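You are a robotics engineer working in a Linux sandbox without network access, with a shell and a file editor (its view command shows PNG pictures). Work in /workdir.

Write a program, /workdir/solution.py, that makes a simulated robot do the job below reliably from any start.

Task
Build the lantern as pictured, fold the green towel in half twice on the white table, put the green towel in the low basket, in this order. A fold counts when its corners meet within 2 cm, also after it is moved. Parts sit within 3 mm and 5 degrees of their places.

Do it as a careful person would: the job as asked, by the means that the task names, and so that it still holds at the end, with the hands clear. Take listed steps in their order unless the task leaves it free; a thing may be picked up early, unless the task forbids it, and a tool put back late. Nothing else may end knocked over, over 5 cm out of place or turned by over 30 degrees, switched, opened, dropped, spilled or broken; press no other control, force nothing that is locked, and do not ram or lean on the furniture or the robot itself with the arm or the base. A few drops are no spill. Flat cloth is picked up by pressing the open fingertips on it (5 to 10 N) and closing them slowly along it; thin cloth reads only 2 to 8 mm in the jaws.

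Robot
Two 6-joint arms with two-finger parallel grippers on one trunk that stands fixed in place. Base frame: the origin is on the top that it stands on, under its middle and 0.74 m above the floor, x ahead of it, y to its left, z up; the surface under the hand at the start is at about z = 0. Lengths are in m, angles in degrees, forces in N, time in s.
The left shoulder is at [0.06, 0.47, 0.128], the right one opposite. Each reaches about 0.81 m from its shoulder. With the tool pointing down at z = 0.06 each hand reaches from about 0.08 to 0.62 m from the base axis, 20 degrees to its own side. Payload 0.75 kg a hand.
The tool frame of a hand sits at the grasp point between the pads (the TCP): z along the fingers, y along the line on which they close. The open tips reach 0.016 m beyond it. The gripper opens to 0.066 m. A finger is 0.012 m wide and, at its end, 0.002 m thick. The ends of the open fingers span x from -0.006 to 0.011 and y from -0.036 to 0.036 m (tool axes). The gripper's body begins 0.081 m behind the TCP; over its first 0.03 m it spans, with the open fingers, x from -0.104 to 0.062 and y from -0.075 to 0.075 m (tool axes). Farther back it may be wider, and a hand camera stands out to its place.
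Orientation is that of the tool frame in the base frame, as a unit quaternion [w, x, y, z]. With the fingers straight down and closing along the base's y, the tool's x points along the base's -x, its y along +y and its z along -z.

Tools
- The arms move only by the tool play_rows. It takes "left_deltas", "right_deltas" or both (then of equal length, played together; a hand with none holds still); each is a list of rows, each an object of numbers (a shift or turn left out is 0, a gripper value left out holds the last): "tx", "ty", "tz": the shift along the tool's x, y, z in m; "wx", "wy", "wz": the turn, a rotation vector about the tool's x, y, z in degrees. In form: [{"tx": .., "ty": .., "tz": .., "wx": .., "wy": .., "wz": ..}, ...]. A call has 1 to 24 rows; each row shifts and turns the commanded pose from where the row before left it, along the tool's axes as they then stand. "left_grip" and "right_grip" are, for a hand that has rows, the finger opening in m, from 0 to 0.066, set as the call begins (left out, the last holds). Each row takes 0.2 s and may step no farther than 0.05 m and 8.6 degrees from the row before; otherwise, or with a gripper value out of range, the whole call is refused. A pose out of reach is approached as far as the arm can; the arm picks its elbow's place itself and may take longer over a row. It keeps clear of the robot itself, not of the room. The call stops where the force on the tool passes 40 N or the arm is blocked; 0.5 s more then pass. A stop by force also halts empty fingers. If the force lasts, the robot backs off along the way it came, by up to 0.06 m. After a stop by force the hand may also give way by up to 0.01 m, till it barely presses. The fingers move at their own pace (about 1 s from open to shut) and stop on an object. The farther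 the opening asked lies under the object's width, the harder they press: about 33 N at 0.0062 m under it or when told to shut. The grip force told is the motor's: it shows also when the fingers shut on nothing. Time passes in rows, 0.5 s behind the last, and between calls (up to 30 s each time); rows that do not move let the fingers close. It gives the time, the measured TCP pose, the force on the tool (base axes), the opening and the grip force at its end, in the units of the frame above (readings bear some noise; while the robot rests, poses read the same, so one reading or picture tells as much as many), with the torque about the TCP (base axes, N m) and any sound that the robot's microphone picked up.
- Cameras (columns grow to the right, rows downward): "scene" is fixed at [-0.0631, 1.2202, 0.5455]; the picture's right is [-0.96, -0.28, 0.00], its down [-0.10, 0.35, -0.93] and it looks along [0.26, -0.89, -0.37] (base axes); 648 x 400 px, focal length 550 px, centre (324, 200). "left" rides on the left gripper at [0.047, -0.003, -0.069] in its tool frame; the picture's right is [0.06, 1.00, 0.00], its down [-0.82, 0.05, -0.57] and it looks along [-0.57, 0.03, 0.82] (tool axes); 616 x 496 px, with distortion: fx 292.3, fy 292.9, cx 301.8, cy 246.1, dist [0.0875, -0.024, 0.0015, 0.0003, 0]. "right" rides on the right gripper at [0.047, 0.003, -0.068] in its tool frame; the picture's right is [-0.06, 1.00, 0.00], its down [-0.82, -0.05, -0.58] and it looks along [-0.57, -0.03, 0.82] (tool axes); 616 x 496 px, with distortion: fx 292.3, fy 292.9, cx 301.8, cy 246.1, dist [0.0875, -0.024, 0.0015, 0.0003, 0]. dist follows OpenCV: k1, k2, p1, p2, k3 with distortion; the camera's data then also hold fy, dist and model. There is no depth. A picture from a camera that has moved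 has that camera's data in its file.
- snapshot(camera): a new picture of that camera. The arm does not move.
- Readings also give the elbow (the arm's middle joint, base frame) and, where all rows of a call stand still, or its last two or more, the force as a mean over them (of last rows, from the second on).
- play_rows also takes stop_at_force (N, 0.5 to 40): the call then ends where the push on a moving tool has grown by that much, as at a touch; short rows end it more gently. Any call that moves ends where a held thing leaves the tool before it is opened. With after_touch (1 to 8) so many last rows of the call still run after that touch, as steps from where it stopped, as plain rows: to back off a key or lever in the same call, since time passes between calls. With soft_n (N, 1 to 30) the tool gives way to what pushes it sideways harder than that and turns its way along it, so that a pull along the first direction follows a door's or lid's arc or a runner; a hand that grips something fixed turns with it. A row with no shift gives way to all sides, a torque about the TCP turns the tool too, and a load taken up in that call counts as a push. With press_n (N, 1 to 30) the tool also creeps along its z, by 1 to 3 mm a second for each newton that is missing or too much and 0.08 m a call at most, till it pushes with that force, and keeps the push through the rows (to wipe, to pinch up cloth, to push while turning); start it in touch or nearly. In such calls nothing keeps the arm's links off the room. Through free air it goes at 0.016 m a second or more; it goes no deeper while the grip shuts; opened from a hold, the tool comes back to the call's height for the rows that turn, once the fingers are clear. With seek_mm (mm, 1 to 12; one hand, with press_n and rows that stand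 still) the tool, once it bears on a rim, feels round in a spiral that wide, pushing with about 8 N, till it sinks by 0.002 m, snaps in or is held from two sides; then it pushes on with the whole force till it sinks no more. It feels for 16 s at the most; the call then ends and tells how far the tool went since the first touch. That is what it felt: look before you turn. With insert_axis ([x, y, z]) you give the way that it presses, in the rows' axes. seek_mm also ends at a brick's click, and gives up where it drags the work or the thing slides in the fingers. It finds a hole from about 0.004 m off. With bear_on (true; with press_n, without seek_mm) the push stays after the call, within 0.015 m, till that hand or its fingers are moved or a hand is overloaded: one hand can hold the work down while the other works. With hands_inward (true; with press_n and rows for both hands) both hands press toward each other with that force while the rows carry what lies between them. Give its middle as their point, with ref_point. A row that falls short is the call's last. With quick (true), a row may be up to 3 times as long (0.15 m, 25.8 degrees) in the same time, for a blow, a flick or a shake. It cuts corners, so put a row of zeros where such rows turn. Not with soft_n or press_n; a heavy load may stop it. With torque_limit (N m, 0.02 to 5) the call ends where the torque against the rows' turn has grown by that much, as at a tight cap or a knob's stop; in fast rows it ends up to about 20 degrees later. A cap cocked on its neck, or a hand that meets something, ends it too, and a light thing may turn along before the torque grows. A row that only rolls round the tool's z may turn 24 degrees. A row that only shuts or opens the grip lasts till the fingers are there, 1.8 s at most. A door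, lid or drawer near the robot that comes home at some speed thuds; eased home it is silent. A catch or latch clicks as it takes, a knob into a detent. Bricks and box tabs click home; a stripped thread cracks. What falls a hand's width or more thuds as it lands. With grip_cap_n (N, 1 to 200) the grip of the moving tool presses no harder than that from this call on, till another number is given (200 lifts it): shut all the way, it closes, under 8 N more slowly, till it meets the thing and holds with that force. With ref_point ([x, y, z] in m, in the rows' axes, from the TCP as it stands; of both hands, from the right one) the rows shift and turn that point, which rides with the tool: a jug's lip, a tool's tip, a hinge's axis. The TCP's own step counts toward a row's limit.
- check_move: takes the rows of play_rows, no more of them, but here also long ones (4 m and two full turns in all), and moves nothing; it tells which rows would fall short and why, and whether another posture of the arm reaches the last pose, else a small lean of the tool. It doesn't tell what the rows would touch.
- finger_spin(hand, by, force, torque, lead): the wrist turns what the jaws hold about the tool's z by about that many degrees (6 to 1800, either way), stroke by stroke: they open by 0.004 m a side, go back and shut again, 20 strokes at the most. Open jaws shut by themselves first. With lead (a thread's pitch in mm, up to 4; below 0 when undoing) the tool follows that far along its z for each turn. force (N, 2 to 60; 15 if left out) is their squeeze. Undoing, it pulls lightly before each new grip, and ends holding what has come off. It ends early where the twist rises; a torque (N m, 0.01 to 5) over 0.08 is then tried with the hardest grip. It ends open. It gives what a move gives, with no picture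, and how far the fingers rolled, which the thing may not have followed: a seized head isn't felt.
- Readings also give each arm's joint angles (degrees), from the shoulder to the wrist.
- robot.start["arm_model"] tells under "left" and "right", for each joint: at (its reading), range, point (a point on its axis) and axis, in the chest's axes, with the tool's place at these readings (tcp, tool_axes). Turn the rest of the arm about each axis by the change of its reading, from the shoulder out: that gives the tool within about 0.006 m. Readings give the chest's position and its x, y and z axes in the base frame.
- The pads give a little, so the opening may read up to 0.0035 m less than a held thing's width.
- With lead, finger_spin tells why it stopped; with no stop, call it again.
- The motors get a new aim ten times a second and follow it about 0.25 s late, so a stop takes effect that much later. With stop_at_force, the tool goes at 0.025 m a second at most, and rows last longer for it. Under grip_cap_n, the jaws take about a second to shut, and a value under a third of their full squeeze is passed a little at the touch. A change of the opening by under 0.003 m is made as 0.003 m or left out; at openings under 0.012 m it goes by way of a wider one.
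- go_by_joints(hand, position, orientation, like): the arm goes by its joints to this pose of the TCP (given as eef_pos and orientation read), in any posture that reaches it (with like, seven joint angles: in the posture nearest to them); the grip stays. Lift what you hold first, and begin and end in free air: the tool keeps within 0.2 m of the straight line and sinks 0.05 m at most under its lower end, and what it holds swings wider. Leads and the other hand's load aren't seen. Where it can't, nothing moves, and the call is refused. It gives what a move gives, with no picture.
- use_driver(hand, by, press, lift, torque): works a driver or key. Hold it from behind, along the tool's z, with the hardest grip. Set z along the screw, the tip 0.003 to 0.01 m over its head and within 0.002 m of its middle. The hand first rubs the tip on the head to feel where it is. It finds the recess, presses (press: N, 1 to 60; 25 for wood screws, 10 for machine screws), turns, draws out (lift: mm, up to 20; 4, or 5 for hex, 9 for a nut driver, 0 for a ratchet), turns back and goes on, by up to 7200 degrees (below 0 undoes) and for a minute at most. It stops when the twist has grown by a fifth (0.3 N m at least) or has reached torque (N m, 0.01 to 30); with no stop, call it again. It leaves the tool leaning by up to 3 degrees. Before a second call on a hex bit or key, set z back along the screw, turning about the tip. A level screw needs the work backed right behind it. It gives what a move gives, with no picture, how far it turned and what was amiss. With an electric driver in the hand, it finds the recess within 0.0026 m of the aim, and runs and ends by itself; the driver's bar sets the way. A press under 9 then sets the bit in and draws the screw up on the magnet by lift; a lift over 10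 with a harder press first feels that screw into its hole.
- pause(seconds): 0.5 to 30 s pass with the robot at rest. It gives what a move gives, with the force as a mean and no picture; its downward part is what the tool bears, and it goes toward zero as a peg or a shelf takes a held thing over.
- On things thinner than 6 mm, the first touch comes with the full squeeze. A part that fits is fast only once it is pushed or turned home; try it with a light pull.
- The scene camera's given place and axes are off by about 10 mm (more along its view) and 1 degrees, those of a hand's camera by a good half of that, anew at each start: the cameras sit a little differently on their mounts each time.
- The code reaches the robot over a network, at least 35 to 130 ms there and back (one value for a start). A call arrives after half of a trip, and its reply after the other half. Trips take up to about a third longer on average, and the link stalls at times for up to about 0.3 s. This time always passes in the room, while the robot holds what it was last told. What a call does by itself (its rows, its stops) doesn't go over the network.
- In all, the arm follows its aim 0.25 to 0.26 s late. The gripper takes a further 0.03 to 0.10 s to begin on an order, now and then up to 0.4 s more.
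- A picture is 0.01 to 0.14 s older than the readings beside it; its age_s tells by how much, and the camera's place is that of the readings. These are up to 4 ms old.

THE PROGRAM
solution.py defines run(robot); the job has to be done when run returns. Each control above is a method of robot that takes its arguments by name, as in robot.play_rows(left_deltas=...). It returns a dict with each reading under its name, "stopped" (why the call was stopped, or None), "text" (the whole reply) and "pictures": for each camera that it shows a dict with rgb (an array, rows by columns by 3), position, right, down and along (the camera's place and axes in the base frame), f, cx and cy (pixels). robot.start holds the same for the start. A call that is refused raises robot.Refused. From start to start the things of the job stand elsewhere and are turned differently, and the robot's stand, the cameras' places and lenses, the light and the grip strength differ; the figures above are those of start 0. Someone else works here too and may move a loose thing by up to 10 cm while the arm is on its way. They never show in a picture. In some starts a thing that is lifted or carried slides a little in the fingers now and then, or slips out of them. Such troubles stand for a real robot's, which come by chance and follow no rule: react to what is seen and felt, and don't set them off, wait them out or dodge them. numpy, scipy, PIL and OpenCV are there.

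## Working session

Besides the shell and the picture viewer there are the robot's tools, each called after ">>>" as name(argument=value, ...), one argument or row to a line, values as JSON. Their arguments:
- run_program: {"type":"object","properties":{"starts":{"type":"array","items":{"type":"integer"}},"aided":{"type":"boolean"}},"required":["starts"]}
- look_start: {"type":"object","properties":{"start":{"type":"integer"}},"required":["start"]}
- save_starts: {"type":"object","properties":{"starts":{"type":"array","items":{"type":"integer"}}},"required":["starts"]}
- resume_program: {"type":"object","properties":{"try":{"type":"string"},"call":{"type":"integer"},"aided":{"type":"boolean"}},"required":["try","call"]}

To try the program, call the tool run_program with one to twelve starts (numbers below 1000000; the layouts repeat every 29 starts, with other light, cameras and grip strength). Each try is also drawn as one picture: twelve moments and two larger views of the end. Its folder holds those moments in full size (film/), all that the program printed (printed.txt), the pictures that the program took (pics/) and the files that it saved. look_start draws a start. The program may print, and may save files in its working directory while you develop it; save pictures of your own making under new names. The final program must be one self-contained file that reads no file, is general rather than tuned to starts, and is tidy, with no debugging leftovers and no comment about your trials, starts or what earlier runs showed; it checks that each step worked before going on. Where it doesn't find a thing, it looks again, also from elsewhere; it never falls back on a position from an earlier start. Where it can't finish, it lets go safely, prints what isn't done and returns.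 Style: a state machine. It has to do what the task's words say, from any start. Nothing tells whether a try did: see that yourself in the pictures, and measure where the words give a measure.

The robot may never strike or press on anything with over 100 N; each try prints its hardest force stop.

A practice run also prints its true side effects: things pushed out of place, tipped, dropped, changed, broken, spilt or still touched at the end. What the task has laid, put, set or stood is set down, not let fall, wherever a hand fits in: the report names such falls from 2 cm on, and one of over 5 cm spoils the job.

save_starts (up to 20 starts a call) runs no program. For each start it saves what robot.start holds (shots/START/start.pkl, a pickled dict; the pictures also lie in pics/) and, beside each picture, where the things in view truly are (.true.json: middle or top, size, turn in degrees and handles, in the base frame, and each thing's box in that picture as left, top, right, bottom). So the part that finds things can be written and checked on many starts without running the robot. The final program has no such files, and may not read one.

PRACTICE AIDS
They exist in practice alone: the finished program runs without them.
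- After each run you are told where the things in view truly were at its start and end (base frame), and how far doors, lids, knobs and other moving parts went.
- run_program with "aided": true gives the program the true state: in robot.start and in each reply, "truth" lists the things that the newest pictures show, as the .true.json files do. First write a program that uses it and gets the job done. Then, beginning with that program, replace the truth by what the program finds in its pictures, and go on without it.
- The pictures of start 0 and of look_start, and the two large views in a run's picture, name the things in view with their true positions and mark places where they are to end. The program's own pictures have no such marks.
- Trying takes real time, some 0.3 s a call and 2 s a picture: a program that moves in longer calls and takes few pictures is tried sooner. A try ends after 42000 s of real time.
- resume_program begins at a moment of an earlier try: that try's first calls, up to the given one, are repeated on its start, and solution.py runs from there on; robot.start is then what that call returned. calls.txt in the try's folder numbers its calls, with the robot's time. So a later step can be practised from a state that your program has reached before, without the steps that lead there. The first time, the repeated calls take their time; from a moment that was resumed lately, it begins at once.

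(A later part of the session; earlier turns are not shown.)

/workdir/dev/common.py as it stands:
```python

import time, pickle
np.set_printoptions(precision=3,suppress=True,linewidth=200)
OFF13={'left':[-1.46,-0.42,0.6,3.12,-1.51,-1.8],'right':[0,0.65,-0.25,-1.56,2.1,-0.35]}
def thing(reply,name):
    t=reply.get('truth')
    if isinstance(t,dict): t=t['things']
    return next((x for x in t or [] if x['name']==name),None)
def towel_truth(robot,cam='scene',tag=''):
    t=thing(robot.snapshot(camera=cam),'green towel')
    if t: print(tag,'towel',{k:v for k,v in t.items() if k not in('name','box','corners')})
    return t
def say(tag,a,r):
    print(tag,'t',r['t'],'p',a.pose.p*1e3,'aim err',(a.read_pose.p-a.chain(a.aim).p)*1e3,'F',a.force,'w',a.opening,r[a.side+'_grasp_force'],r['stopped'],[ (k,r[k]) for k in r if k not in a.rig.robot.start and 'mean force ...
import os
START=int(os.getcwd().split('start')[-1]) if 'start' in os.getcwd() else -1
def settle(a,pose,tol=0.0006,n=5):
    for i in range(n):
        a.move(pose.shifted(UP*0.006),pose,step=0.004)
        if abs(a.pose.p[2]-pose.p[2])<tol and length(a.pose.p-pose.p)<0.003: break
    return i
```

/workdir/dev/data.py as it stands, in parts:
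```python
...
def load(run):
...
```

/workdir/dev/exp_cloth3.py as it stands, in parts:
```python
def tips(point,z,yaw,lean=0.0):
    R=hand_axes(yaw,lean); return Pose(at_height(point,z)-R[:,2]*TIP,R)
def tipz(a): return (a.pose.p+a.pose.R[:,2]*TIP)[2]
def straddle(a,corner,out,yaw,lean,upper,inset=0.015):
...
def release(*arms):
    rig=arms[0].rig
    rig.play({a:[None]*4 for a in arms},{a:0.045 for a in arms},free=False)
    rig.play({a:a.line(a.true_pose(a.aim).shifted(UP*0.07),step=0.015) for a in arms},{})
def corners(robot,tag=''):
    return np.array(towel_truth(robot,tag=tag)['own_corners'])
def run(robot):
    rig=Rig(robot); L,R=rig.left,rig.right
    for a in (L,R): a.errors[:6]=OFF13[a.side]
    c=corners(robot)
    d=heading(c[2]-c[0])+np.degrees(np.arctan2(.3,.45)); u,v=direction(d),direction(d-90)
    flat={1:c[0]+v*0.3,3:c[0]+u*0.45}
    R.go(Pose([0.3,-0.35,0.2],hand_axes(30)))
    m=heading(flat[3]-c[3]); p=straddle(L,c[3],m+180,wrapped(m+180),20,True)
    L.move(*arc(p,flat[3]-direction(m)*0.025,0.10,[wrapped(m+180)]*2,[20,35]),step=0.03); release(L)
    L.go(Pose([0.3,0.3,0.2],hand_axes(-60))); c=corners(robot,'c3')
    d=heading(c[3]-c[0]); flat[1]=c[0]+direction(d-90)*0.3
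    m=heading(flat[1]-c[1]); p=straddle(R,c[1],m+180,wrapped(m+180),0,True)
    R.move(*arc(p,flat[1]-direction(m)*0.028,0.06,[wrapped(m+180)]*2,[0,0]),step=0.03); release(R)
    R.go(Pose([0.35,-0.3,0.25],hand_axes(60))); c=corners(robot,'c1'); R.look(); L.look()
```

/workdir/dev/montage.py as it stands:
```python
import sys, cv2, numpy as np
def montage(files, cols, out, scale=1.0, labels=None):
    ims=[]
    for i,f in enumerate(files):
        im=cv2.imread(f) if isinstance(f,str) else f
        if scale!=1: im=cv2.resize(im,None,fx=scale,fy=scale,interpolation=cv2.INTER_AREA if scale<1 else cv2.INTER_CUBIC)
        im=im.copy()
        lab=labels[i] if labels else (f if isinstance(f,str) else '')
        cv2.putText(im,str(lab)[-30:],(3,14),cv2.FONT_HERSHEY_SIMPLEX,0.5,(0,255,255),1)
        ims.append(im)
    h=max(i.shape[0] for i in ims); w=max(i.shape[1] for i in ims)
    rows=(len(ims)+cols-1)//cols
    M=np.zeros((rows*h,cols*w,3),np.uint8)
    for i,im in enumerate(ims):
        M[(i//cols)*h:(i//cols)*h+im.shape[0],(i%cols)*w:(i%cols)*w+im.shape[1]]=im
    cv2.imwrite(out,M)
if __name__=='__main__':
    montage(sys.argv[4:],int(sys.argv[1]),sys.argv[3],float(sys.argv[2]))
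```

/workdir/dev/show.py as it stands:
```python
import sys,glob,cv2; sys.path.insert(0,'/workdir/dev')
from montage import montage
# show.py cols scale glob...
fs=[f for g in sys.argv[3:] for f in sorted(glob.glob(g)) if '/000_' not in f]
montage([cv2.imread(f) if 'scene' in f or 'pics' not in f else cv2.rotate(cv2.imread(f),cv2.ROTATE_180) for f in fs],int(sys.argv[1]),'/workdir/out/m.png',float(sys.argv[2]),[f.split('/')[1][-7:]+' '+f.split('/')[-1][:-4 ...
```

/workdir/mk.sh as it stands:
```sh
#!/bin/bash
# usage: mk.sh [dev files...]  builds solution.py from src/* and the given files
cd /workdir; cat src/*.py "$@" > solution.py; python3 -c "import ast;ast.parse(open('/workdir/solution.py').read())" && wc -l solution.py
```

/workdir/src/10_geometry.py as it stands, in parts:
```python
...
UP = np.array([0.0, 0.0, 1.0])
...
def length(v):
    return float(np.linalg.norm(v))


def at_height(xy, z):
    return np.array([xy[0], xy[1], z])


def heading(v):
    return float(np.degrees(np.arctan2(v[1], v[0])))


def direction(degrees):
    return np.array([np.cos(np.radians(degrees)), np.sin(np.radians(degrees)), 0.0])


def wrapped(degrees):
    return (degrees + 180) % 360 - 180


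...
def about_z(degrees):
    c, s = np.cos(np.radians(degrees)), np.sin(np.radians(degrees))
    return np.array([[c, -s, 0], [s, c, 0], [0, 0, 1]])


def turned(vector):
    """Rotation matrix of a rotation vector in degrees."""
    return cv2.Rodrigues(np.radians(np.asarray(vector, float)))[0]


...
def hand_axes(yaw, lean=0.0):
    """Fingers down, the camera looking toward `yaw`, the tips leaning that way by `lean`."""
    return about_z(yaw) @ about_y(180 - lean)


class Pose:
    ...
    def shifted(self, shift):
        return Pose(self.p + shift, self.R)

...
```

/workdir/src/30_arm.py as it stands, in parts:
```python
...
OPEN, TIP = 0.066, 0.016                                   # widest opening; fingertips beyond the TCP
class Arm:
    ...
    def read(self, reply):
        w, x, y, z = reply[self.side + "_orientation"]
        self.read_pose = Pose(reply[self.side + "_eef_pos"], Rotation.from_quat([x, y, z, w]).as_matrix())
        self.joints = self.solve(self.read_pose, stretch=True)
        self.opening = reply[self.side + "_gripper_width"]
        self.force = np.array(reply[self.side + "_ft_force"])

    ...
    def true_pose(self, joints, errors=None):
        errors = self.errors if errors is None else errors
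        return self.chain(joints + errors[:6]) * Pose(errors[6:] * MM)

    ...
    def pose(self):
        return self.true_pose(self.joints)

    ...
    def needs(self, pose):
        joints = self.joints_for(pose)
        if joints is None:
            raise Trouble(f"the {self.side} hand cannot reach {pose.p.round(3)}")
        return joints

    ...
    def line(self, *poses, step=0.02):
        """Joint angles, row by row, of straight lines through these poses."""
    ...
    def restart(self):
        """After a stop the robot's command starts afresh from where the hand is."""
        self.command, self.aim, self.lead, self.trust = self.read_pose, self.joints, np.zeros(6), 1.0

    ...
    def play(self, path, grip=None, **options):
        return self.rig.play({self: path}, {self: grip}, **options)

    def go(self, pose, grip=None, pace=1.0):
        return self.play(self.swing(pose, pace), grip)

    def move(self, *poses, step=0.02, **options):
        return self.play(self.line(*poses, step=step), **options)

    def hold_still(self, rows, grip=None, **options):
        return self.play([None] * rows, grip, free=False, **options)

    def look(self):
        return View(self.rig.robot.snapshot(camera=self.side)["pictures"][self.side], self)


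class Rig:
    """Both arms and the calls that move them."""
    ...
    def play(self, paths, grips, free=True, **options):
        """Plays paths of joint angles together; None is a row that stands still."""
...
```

>>> run_program(
  starts=[13],
  aided=true,
)

```text
start 13: the program ran to its end; ended at 56 s after 24 calls; force stops 0; side effects: none; picture: runs/012_start13/film.png
truly, at the start (base frame, m): lantern foot middle [0.314, 0.181, 0.015], turned -98.0 degrees; lantern cup middle [0.3, 0.396, 0.007], turned 127.0 degrees; lantern tealight middle [0.38, 0.299, 0.009], turned 3.0 degrees; lantern glass middle [0.47, 0.228, 0.035], turned -88.0 degrees; lantern band middle [0.474, 0.323, 0.008], turned -30.0 degrees; lantern crown middle [0.202, 0.253, 0.013], turned -41.0 degrees; green towel middle [0.387, -0.113, 0.004], its own corners [[0.254, -0.347, 0.003], [0.395, -0.222, 0.008], [0.505, 0.129, 0.003], [0.418, -0.054, 0.008]], 81% lying open; white table top [0.35, -0.1, 0.0], turned -90.0 degrees; low basket top [0.399, -0.453, 0.004], turned -90.0 degrees; leaflet middle [0.648, -0.105, 0.133], turned -93.0 degrees; low basket middle [0.399, -0.453, 0.034], turned -90.0 degrees; laundry powder box middle [0.7, 0.25, 0.118], turned -90.0 degrees
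truly, at the end (base frame, m): lantern foot middle [0.314, 0.181, 0.015], turned -98.0 degrees; lantern cup middle [0.3, 0.396, 0.007], turned 127.0 degrees; lantern tealight middle [0.38, 0.299, 0.009], turned 3.0 degrees; lantern glass middle [0.47, 0.228, 0.035], turned -88.0 degrees; lantern band middle [0.474, 0.323, 0.008], turned -30.0 degrees; lantern crown middle [0.202, 0.253, 0.013], turned -41.0 degrees; green towel middle [0.363, -0.084, 0.003], its own corners [[0.273, -0.336, 0.003], [0.55, -0.278, 0.028], [0.457, 0.161, 0.003], [0.17, 0.108, 0.007]], 99% lying open; white table top [0.35, -0.1, 0.0], turned -90.0 degrees; low basket top [0.399, -0.453, 0.004], turned -90.0 degrees; low basket middle [0.399, -0.453, 0.034], turned -90.0 degrees; lid middle [0.7, -0.45, 0.249], turned -90.0 degrees; leaflet middle [0.648, -0.105, 0.133], turned -93.0 degrees; fabric softener middle [0.7, -0.45, 0.132], turned -90.0 degrees; laundry powder box middle [0.7, 0.25, 0.118], turned -90.0 degrees; parts bin middle [0.395, -0.66, 0.063], turned -90.0 degrees; parts bin middle [0.65, 0.46, 0.063], turned -90.0 degrees
 towel {'centre': [0.387, -0.113, 0.004], 'top_z': 0.018, 'own_corners': [[0.254, -0.347, 0.003], [0.395, -0.222, 0.008], [0.505, 0.129, 0.003], [0.418, -0.054, 0.008]], 'lies_open': 0.81}
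left touch 7.7 F 12.0, shut at 9.9, w 3.9
c3 towel {'centre': [0.347, -0.074, 0.004], 'top_z': 0.018, 'own_corners': [[0.239, -0.321, 0.003], [0.372, -0.19, 0.008], [0.455, 0.166, 0.003], [0.167, 0.122, 0.008]], 'lies_open': 0.93}
right touch 2.0 F 14.0, shut at 4.8, w 4.1
c1 towel {'centre': [0.363, -0.084, 0.003], 'top_z': 0.028, 'own_corners': [[0.273, -0.336, 0.003], [0.55, -0.278, 0.028], [0.457, 0.161, 0.003], [0.17, 0.108, 0.007]], 'lies_open': 0.99}
```

```bash
cd /workdir; ls runs/012_start13/film; cat runs/012_start13/calls.txt | tr '\n' ';'
```

```text
00_0s.png
01_0s.png
02_6s.png
03_13s.png
04_20s.png
05_27s.png
06_28s.png
07_33s.png
08_41s.png
09_51s.png
10_56s.png
11_56s.png
1 0.1 s snapshot;2 2.9 s play_rows;3 5.5 s play_rows;4 7.1 s play_rows;5 9.7 s play_rows;6 13.1 s play_rows;7 16.4 s play_rows;8 19.8 s play_rows;9 22.0 s play_rows;10 23.6 s play_rows;11 27.4 s play_rows;12 27.5 s snapshot;13 31.6 s play_rows;14 33.1 s play_rows;15 35.8 s play_rows;16 38.0 s play_rows;17 41.2 s play_rows;18 44.6 s play_rows;19 50.8 s play_rows;20 52.4 s play_rows;21 55.6 s play_rows;22 55.7 s snapshot;23 55.8 s snapshot;24 56.0 s snapshot;
```

View /workdir/runs/012_start13/film.png

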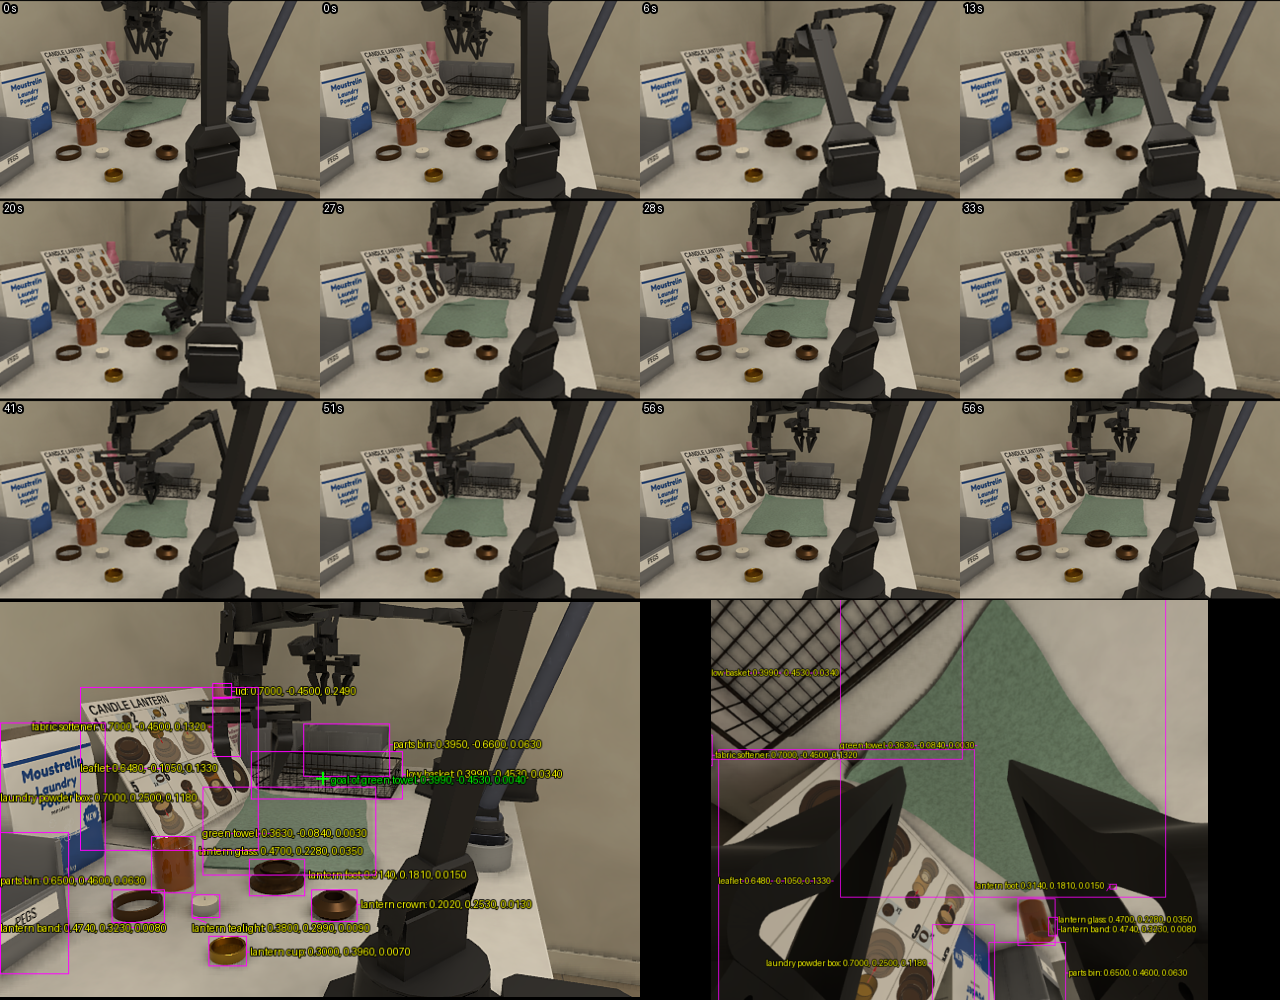

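```bash
cd /workdir; python3 - <<'E'
s=open('dev/exp_cloth3.py').read()
s=s[:s.index('def run(robot)')]
s+='''
def tip_pose(p,R): return Pose(p-R[:,2]*TIP,R)
def carry(a,apex,end,spin,trail,motion,n=8):
    """tips from where they are over apex to end; the hand spins about z and pitches so that the tips trail"""
    P=a.true_pose(a.aim); p=P.p+P.R[:,2]*TIP; axis=direction(motion+90); out=[]
    for i in range(1,2*n+1):
        s=i/(2*n); q=p+(apex-p)*i/n if i<=n else apex+(end-apex)*(i-n)/n
        out.append(a.needs(tip_pose(q,turned(axis*trail*s)@about_z(spin*min(1,2*s))@P.R)))
    return out
'''
open('dev/cloth_lib.py','w').write(s)
E
cat > dev/exp_cloth4.py <<'E'
def run(robot):
    rig=Rig(robot); L,R=rig.left,rig.right
    for a in (L,R): a.errors[:6]=OFF13[a.side]
    c=corners(robot)
    d=heading(c[2]-c[0])+np.degrees(np.arctan2(.3,.45)); flat=c[0]+direction(d)*0.45
    R.go(Pose([0.25,-0.15,0.15],hand_axes(55,20)))
    m=heading(flat-c[3]); p=straddle(L,c[3],m+180,wrapped(m+180),20,True)
    h=length(flat-c[3])/2
    path=carry(L,at_height((flat+c[3])/2,h-0.025),at_height(flat-direction(m)*0.05,0.012),0,15,m)
    L.play(path[:8]); corners(robot,'apex'); L.play(path[8:]); corners(robot,'end'); print(L.pose.p+L.pose.R[:,2]*TIP,flat); release(L)
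    c=corners(robot,'c3')
    d=heading(c[3]-c[0]); u,v=direction(d),direction(d-90); f1=c[0]+v*0.3
    straddle(L,c[2],d-45,wrapped(d-45+180),0,False)
    m=heading(f1-c[1]); straddle(R,c[1],m+180,m,0,True)
    ins=0.015/2**.5
    pl=carry(L,at_height((c[2]+c[3])/2-u*(ins+0.004),0.13),at_height(c[3]+v*0.045-u*(ins+0.004),0.015),0,35,d+90)
    pr=carry(R,at_height((f1+c[0])/2+u*(ins+0.002),0.135),at_height(c[0]+(u+v)*ins,0.012),wrapped(d-45-m),0,d+90)
    for k in range(4):
        rig.play({L:pl[4*k:4*k+4],R:pr[4*k:4*k+4]},{}); corners(robot,'f%d'%k)
    print([a.pose.p+a.pose.R[:,2]*TIP for a in (L,R)],L.opening,R.opening)
    release(L,R); corners(robot,'fold1'); L.look(); R.look()
E
./mk.sh dev/common.py dev/cloth_lib.py dev/exp_cloth4.py
```

```text
524 solution.py
```

>>> run_program(
  starts=[13],
  aided=true,
)

```text
start 13: the program ran to its end; ended at 68 s after 38 calls; force stops 0; side effects: none; picture: runs/013_start13/film.png
truly, at the start (base frame, m): lantern foot middle [0.314, 0.181, 0.015], turned -98.0 degrees; lantern cup middle [0.3, 0.396, 0.007], turned 127.0 degrees; lantern tealight middle [0.38, 0.299, 0.009], turned 3.0 degrees; lantern glass middle [0.47, 0.228, 0.035], turned -88.0 degrees; lantern band middle [0.474, 0.323, 0.008], turned -30.0 degrees; lantern crown middle [0.202, 0.253, 0.013], turned -41.0 degrees; green towel middle [0.387, -0.113, 0.004], its own corners [[0.254, -0.347, 0.003], [0.395, -0.222, 0.008], [0.505, 0.129, 0.003], [0.418, -0.054, 0.008]], 81% lying open; white table top [0.35, -0.1, 0.0], turned -90.0 degrees; low basket top [0.399, -0.453, 0.004], turned -90.0 degrees; leaflet middle [0.648, -0.105, 0.133], turned -93.0 degrees; low basket middle [0.399, -0.453, 0.034],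 turned -90.0 degrees; laundry powder box middle [0.7, 0.25, 0.118], turned -90.0 degrees
truly, at the end (base frame, m): lantern foot middle [0.314, 0.181, 0.015], turned -98.0 degrees; lantern cup middle [0.3, 0.396, 0.007], turned 127.0 degrees; lantern tealight middle [0.38, 0.299, 0.009], turned 3.0 degrees; lantern glass middle [0.47, 0.228, 0.035], turned -88.0 degrees; lantern band middle [0.474, 0.323, 0.008], turned -30.0 degrees; lantern crown middle [0.202, 0.253, 0.013], turned -41.0 degrees; green towel middle [0.301, -0.119, 0.007], its own corners [[0.253, -0.35, 0.003], [0.264, -0.352, 0.012], [0.206, 0.083, 0.018], [0.186, 0.094, 0.008]], 52% lying open; white table top [0.35, -0.1, 0.0], turned -90.0 degrees; low basket top [0.404, -0.47, 0.004], turned -87.0 degrees; low basket middle [0.404, -0.47, 0.034], turned -87.0 degrees; parts bin middle [0.395, -0.66, 0.063], turned -90.0 degrees; leaflet middle [0.648, -0.105, 0.133], turned -93.0 degrees; fabric softener middle [0.7, -0.45, 0.132], turned -90.0 degrees
 towel {'centre': [0.387, -0.113, 0.004], 'top_z': 0.018, 'own_corners': [[0.254, -0.347, 0.003], [0.395, -0.222, 0.008], [0.505, 0.129, 0.003], [0.418, -0.054, 0.008]], 'lies_open': 0.81}
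left touch 9.2 F 11.5, shut at 12.3, w 3.7
apex towel {'centre': [0.381, -0.108, 0.011], 'top_z': 0.104, 'own_corners': [[0.254, -0.347, 0.003], [0.395, -0.221, 0.008], [0.505, 0.128, 0.003], [0.326, 0.015, 0.102]], 'lies_open': 0.83}
end towel {'centre': [0.374, -0.104, 0.004], 'top_z': 0.019, 'own_corners': [[0.254, -0.347, 0.003], [0.394, -0.221, 0.008], [0.489, 0.135, 0.003], [0.262, 0.057, 0.019]], 'lies_open': 0.91}
[0.251 0.069 0.015] [0.208 0.101 0.003]
c3 towel {'centre': [0.37, -0.105, 0.004], 'top_z': 0.019, 'own_corners': [[0.254, -0.347, 0.003], [0.394, -0.221, 0.008], [0.479, 0.136, 0.004], [0.191, 0.088, 0.008]], 'lies_open': 0.93}
left touch 3.4 F 11.7, shut at 5.8, w 3.6
right touch 0.2 F 10.5, shut at 2.6, w 3.7
f0 towel {'centre': [0.36, -0.105, 0.012], 'top_z': 0.083, 'own_corners': [[0.26, -0.346, 0.003], [0.387, -0.273, 0.071], [0.407, 0.117, 0.072], [0.192, 0.09, 0.007]], 'lies_open': 0.77}
f1 towel {'centre': [0.336, -0.114, 0.042], 'top_z': 0.152, 'own_corners': [[0.255, -0.348, 0.003], [0.391, -0.329, 0.14], [0.337, 0.104, 0.137], [0.192, 0.09, 0.007]], 'lies_open': 0.58}
f2 towel {'centre': [0.319, -0.118, 0.019], 'top_z': 0.089, 'own_corners': [[0.255, -0.349, 0.003], [0.326, -0.343, 0.076], [0.286, 0.093, 0.085], [0.192, 0.089, 0.007]], 'lies_open': 0.55}
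f3 towel {'centre': [0.303, -0.121, 0.008], 'top_z': 0.032, 'own_corners': [[0.253, -0.35, 0.003], [0.259, -0.353, 0.018], [0.238, 0.085, 0.026], [0.19, 0.091, 0.008]], 'lies_open': 0.51}
[array([0.239, 0.081, 0.016]), array([ 0.266, -0.334,  0.015])] 0.0034 0.0037
fold1 towel {'centre': [0.301, -0.119, 0.007], 'top_z': 0.021, 'own_corners': [[0.253, -0.35, 0.003], [0.264, -0.352, 0.012], [0.206, 0.083, 0.018], [0.186, 0.094, 0.008]], 'lies_open': 0.52}
```

```bash
cd /workdir; python3 dev/show.py 3 0.9 'runs/013_*/pics/*_scene.png' 'runs/013_*/pics/*_left.png' 'runs/013_*/pics/*_right.png'
```

```text
(no output)
```

View /workdir/out/m.png

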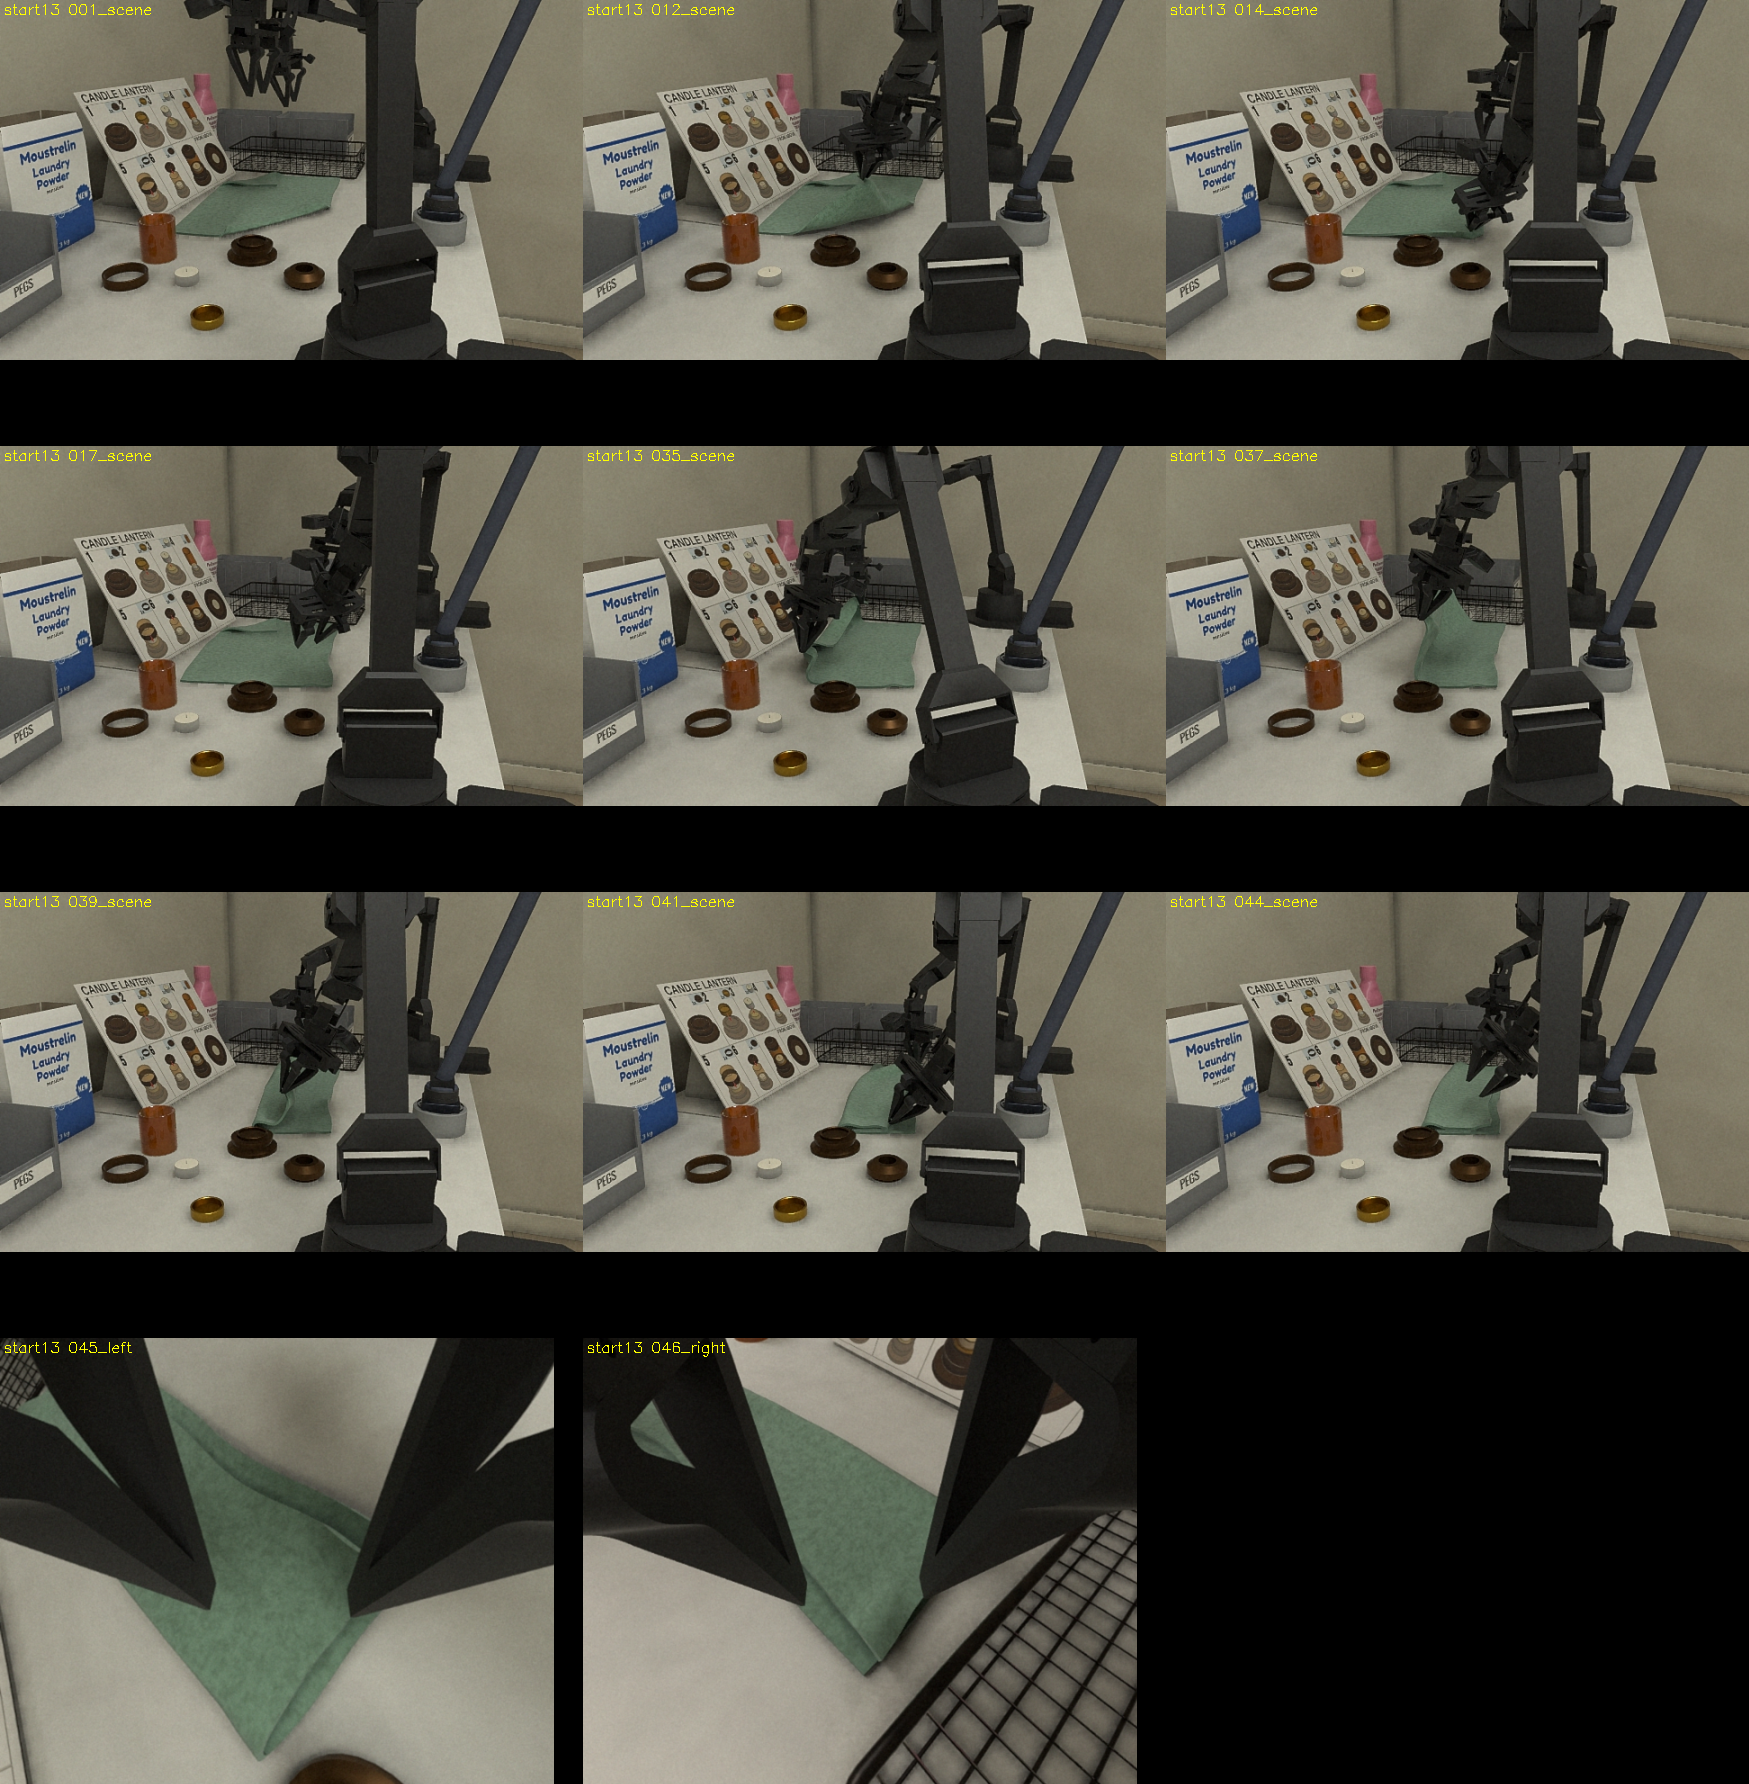

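```bash
cd /workdir; cat >> dev/common.py <<'E'
def dev_rig(robot):
    now=robot.start
    if 'arm_model' not in now or 'left' not in now['pictures']: robot.start=pickle.load(open(f'/workdir/shots/{START%29}/start.pkl','rb'))
    rig=Rig(robot)
    for a in (rig.left,rig.right): a.read(now); a.restart(); a.errors[:6]=OFF13[a.side]
    return rig
E
cat >> dev/cloth_lib.py <<'E'
def pinch_top(a,p,yaw,lean,w=0.05,n=6):
    a.go(tips(p,0.09,yaw,lean),grip=w)
    a.move(tips(p,0.025,yaw,lean),step=0.015)
    a.hold_still(10,press_n=n); z=tipz(a)
    a.hold_still(8,grip=0,press_n=n); print('pinch at %.1f w %.1f'%(z*1e3,a.opening*1e3))
def from_above(a,p,yaw,lean,z,want):
    a.go(tips(p,0.09,yaw,lean),grip=0.05)
    a.move(tips(p,0.035,yaw,lean),step=0.015)
    for z in np.arange(z,-0.01,-0.002):
        a.move(tips(p,z,yaw,lean),step=0.003,free=False); z1=tipz(a)
        a.hold_still(6,grip=0); print('shut at %.1f, w %.1f F %.1f'%(z1*1e3,a.opening*1e3,a.force[2]))
        if a.opening>want: return
        a.play(a.line(tips(p,z+0.008,yaw,lean))+[None]*3,grip=0.05,free=False)
E
cat > dev/exp_cloth5.py <<'E'
def run(robot):
    rig=dev_rig(robot); L,R=rig.left,rig.right
    rig.play({a:a.line(a.pose.shifted(UP*0.03)) for a in (L,R)},{})
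    R.go(Pose([0.3,-0.3,0.2],hand_axes(30)))
    c=corners(robot)
    d=heading(c[3]-c[0]); u,v=direction(d),direction(d-90); ins=0.018/2**.5
    from_above(L,c[2]+(v-u)*ins,wrapped(d-135),0,0.018,0.002); corners(robot,'held')
    L.play(carry(L,at_height(c[3]+v*0.085-u*(ins+0.005),0.085),at_height(c[3]+(v-u)*ins,0.015),0,0,d+90,n=5)); corners(robot,'laid')
    release(L); L.look(); L.go(Pose([0.3,0.4,0.2],hand_axes(-30))); c=corners(robot,'fixed')
    a,b=(c[2]+c[3])/2+v*0.072,(c[0]+c[1])/2+v*0.072
    pinch_top(R,a-u*0.018,d,15); R.look(); corners(robot,'pinched')
    path=carry(R,at_height((a+b)/2,0.2),at_height(b+u*0.045,0.03),0,5,d+180)
    for k in range(4): R.play(path[4*k:4*k+4]); corners(robot,'f%d'%k)
    print(R.pose.p+R.pose.R[:,2]*TIP,R.opening)
    release(R); corners(robot,'fold2'); R.look(); R.go(Pose([0.26,-0.33,0.22],hand_axes(70))); R.look()
E
./mk.sh dev/common.py dev/cloth_lib.py dev/exp_cloth5.py; tail -8 runs/013_start13/calls.txt
```

```text
537 solution.py
31 62.8 s snapshot
32 64.2 s play_rows
33 64.3 s snapshot
34 66.3 s play_rows
35 67.9 s play_rows
36 68.0 s snapshot
37 68.1 s snapshot
38 68.2 s snapshot
```

>>> resume_program(
  try="013_start13",
  call=35,
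  aided=true,
)

```text
start 13: the program ran to its end; ended at 115 s after 35 calls; force stops 0; side effects: none; picture: runs/014_start13/film.png
truly, at the start (base frame, m): lantern foot middle [0.314, 0.181, 0.015], turned -98.0 degrees; lantern cup middle [0.3, 0.396, 0.007], turned 127.0 degrees; lantern tealight middle [0.38, 0.299, 0.009], turned 3.0 degrees; lantern glass middle [0.47, 0.228, 0.035], turned -88.0 degrees; lantern band middle [0.474, 0.323, 0.008], turned -30.0 degrees; lantern crown middle [0.202, 0.253, 0.013], turned -41.0 degrees; green towel middle [0.387, -0.113, 0.004], its own corners [[0.254, -0.347, 0.003], [0.395, -0.222, 0.008], [0.505, 0.129, 0.003], [0.418, -0.054, 0.008]], 81% lying open; white table top [0.35, -0.1, 0.0], turned -90.0 degrees; low basket top [0.399, -0.453, 0.004], turned -90.0 degrees; leaflet middle [0.648, -0.105, 0.133], turned -93.0 degrees; low basket middle [0.399, -0.453, 0.034], turned -90.0 degrees; laundry powder box middle [0.7, 0.25, 0.118], turned -90.0 degrees
truly, at the end (base frame, m): lantern foot middle [0.314, 0.181, 0.015], turned -98.0 degrees; lantern cup middle [0.3, 0.396, 0.007], turned 127.0 degrees; lantern tealight middle [0.38, 0.299, 0.009], turned 3.0 degrees; lantern glass middle [0.47, 0.228, 0.035], turned -88.0 degrees; lantern band middle [0.474, 0.323, 0.008], turned -30.0 degrees; lantern crown middle [0.202, 0.253, 0.013], turned -41.0 degrees; green towel middle [0.317, -0.233, 0.015], its own corners [[0.245, -0.346, 0.003], [0.249, -0.338, 0.009], [0.266, -0.277, 0.039], [0.252, -0.273, 0.032]], 25% lying open; white table top [0.35, -0.1, 0.0], turned -90.0 degrees; low basket top [0.404, -0.47, 0.004], turned -87.0 degrees; low basket middle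 [0.404, -0.47, 0.034], turned -87.0 degrees; parts bin middle [0.65, 0.46, 0.063], turned -90.0 degrees; parts bin middle [0.395, -0.66, 0.063], turned -90.0 degrees; laundry powder box middle [0.7, 0.25, 0.118], turned -90.0 degrees
 towel {'centre': [0.301, -0.119, 0.007], 'top_z': 0.021, 'own_corners': [[0.253, -0.35, 0.003], [0.264, -0.352, 0.012], [0.206, 0.083, 0.018], [0.186, 0.094, 0.008]], 'lies_open': 0.52}
shut at 17.8, w 2.7 F 2.5
held towel {'centre': [0.302, -0.118, 0.007], 'top_z': 0.026, 'own_corners': [[0.253, -0.35, 0.003], [0.264, -0.352, 0.012], [0.208, 0.08, 0.017], [0.187, 0.092, 0.008]], 'lies_open': 0.52}
laid towel {'centre': [0.296, -0.112, 0.007], 'top_z': 0.025, 'own_corners': [[0.257, -0.349, 0.003], [0.26, -0.341, 0.009], [0.186, 0.089, 0.016], [0.177, 0.091, 0.008]], 'lies_open': 0.52}
fixed towel {'centre': [0.297, -0.112, 0.007], 'top_z': 0.021, 'own_corners': [[0.257, -0.349, 0.003], [0.26, -0.341, 0.009], [0.191, 0.09, 0.011], [0.178, 0.092, 0.007]], 'lies_open': 0.52}
pinch at 5.4 w 8.2
pinched towel {'centre': [0.295, -0.101, 0.007], 'top_z': 0.031, 'own_corners': [[0.259, -0.341, 0.003], [0.262, -0.333, 0.009], [0.22, 0.115, 0.012], [0.199, 0.109, 0.008]], 'lies_open': 0.49}
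f0 towel {'centre': [0.302, -0.134, 0.033], 'top_z': 0.136, 'own_corners': [[0.259, -0.341, 0.003], [0.262, -0.333, 0.009], [0.248, 0.003, 0.095], [0.27, -0.025, 0.037]], 'lies_open': 0.37}
f1 towel {'centre': [0.307, -0.18, 0.074], 'top_z': 0.225, 'own_corners': [[0.259, -0.341, 0.003], [0.262, -0.333, 0.009], [0.255, -0.089, 0.183], [0.273, -0.115, 0.127]], 'lies_open': 0.26}
f2 towel {'centre': [0.314, -0.202, 0.032], 'top_z': 0.141, 'own_corners': [[0.259, -0.341, 0.003], [0.262, -0.333, 0.009], [0.28, -0.168, 0.093], [0.284, -0.18, 0.047]], 'lies_open': 0.26}
f3 towel {'centre': [0.317, -0.233, 0.015], 'top_z': 0.054, 'own_corners': [[0.246, -0.346, 0.003], [0.25, -0.338, 0.009], [0.281, -0.263, 0.036], [0.259, -0.27, 0.035]], 'lies_open': 0.25}
[ 0.32  -0.285  0.03 ] 0.0077
fold2 towel {'centre': [0.317, -0.233, 0.015], 'top_z': 0.061, 'own_corners': [[0.245, -0.346, 0.003], [0.249, -0.338, 0.009], [0.266, -0.277, 0.039], [0.252, -0.273, 0.032]], 'lies_open': 0.25}
```

```bash
cd /workdir; python3 dev/show.py 4 0.7 'runs/014_*/pics/*_scene.png' 'runs/014_*/pics/*_left.png' 'runs/014_*/pics/*_right.png'
```

```text
(no output)
```

View /workdir/out/m.png

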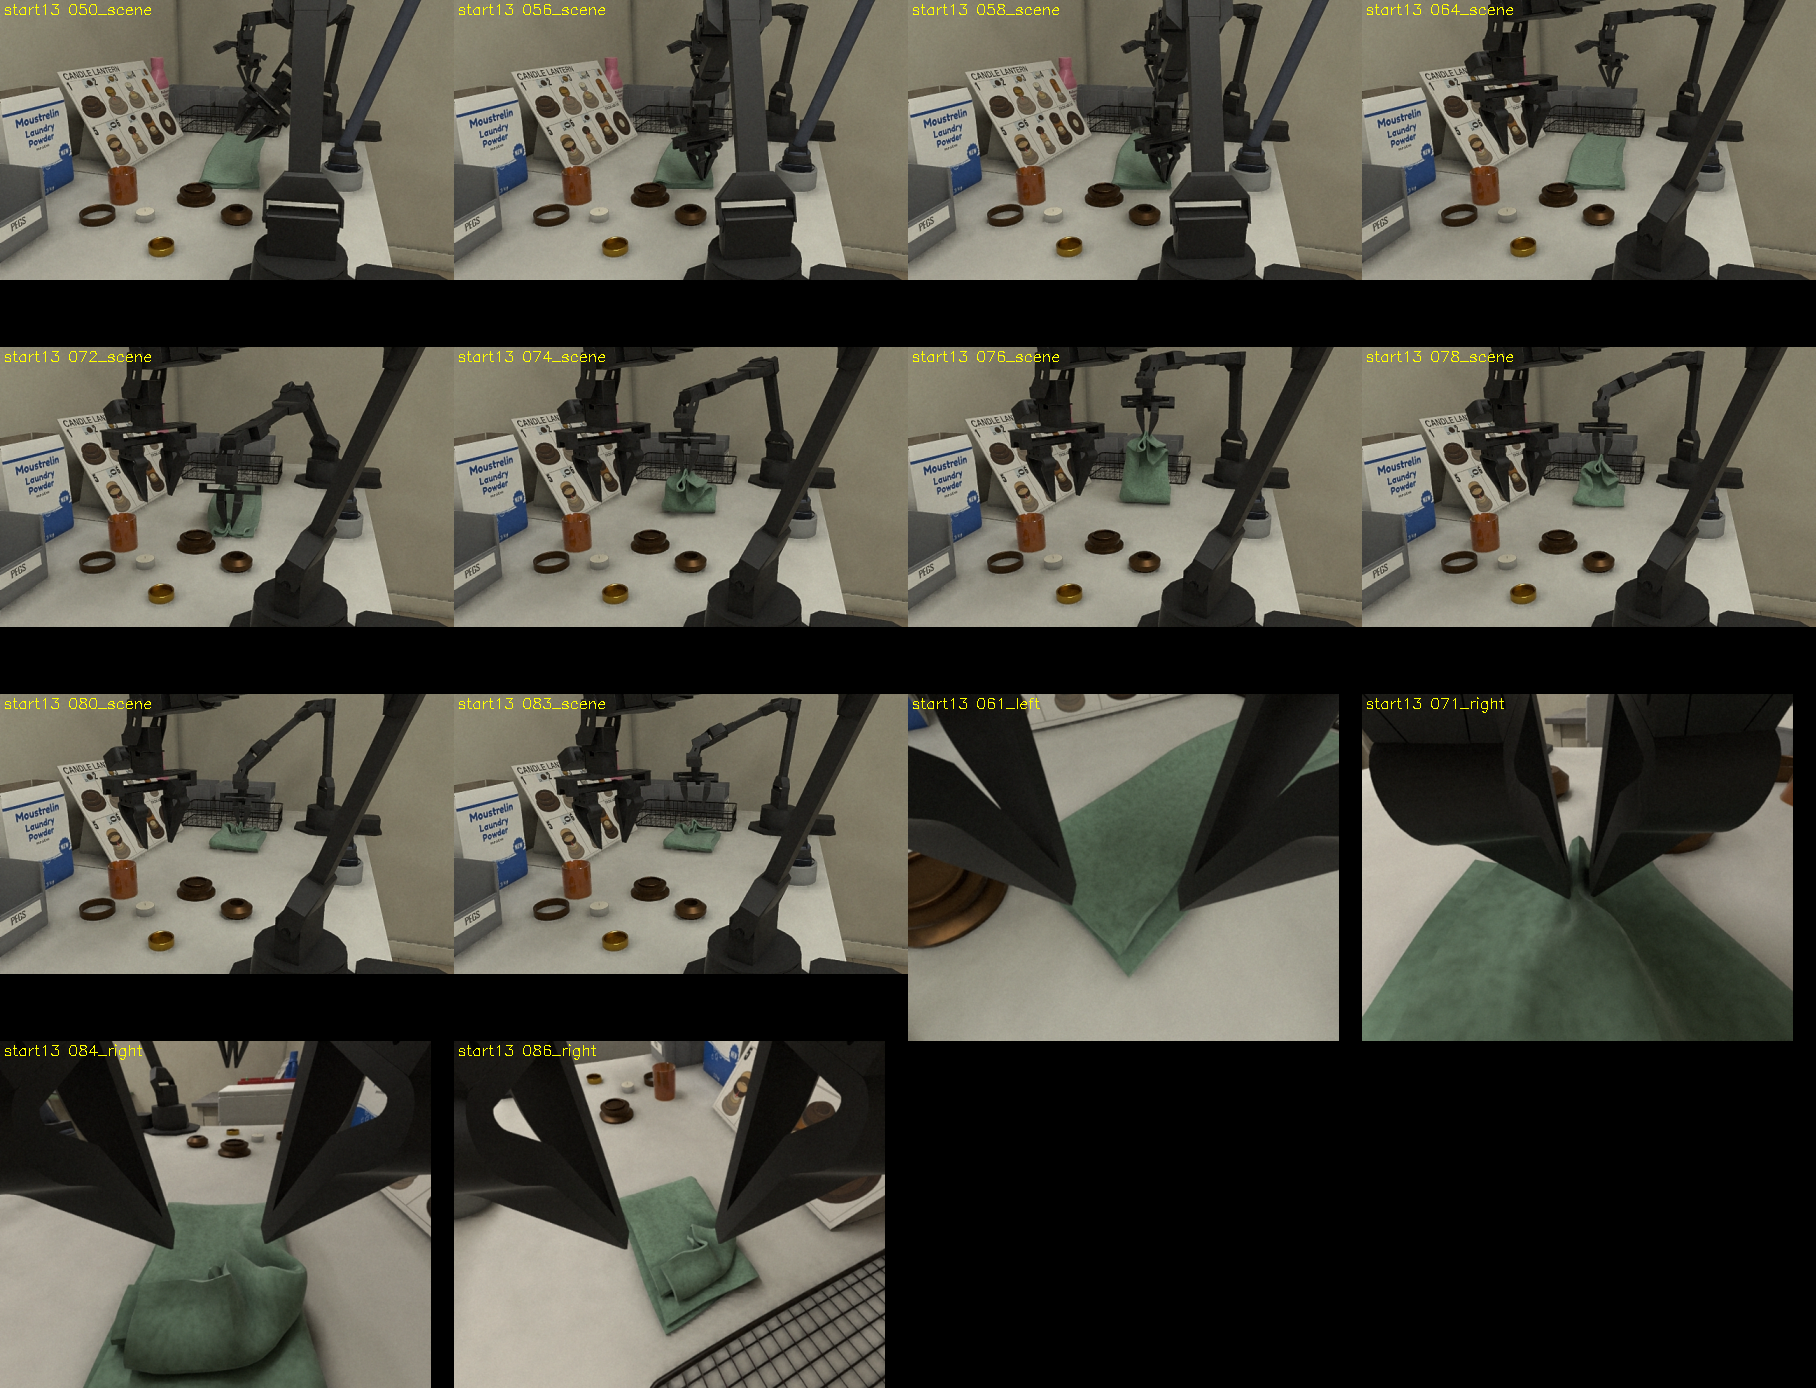

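```bash
cd /workdir; cat >> dev/cloth_lib.py <<'E'
def pinch_top(a,p,yaw,lean,w=0.05,depth=0.008):
    a.go(tips(p,0.09,yaw,lean),grip=w)
    a.move(tips(p,0.025,yaw,lean),step=0.015)
    a.move(tips(p,0.005-depth,yaw,lean),step=0.003,free=False); z=tipz(a); f=a.force[2]
    a.hold_still(7,grip=0); print('pinch at %.1f F %.1f w %.1f'%(z*1e3,f,a.opening*1e3))
def brief(robot,tag):
    t=thing(robot.snapshot(camera='scene'),'green towel'); c=np.array(t['own_corners'])
    print(tag,' '.join('%d,%d,%d'%tuple(np.round(p*1e3)) for p in c),'top',t['top_z'],t['lies_open']); return c
corners=lambda robot,tag='':brief(robot,tag)
E
cat > dev/exp_cloth6.py <<'E'
def run(robot):
    rig=dev_rig(robot); L,R=rig.left,rig.right
    rig.play({a:a.line(a.pose.shifted(UP*0.03)) for a in (L,R)},{})
    L.go(Pose([0.35,0.3,0.2],hand_axes(-30)))
    L.go(Pose([0.46,0.0,0.12],hand_axes(-125,15)))  if 0 else None
    c=corners(robot)
    d=heading(c[3]-c[0]); u,v=direction(d),direction(d-90)
    a,b=c[3]+v*0.08,c[0]+v*0.08
    pinch_top(R,a-u*0.014,d,12,w=0.04); R.look(); corners(robot,'pinched')
    m=(a+b)/2
    L.go(Pose([0.44,0.05,0.12],hand_axes(-110,20)))
    path=carry(R,at_height(m,0.2),at_height(m-u*0.16,0.075),0,25,d+180)
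    for k in range(2): R.play(path[8*k:8*k+8]); corners(robot,'f%d'%k); L.look()
    print(R.pose.p+R.pose.R[:,2]*TIP,R.opening)
    release(R); corners(robot,'fold2'); L.look(); R.go(Pose([0.26,-0.33,0.22],hand_axes(70))); R.look()
E
./mk.sh dev/common.py dev/cloth_lib.py dev/exp_cloth6.py
```

```text
546 solution.py
```

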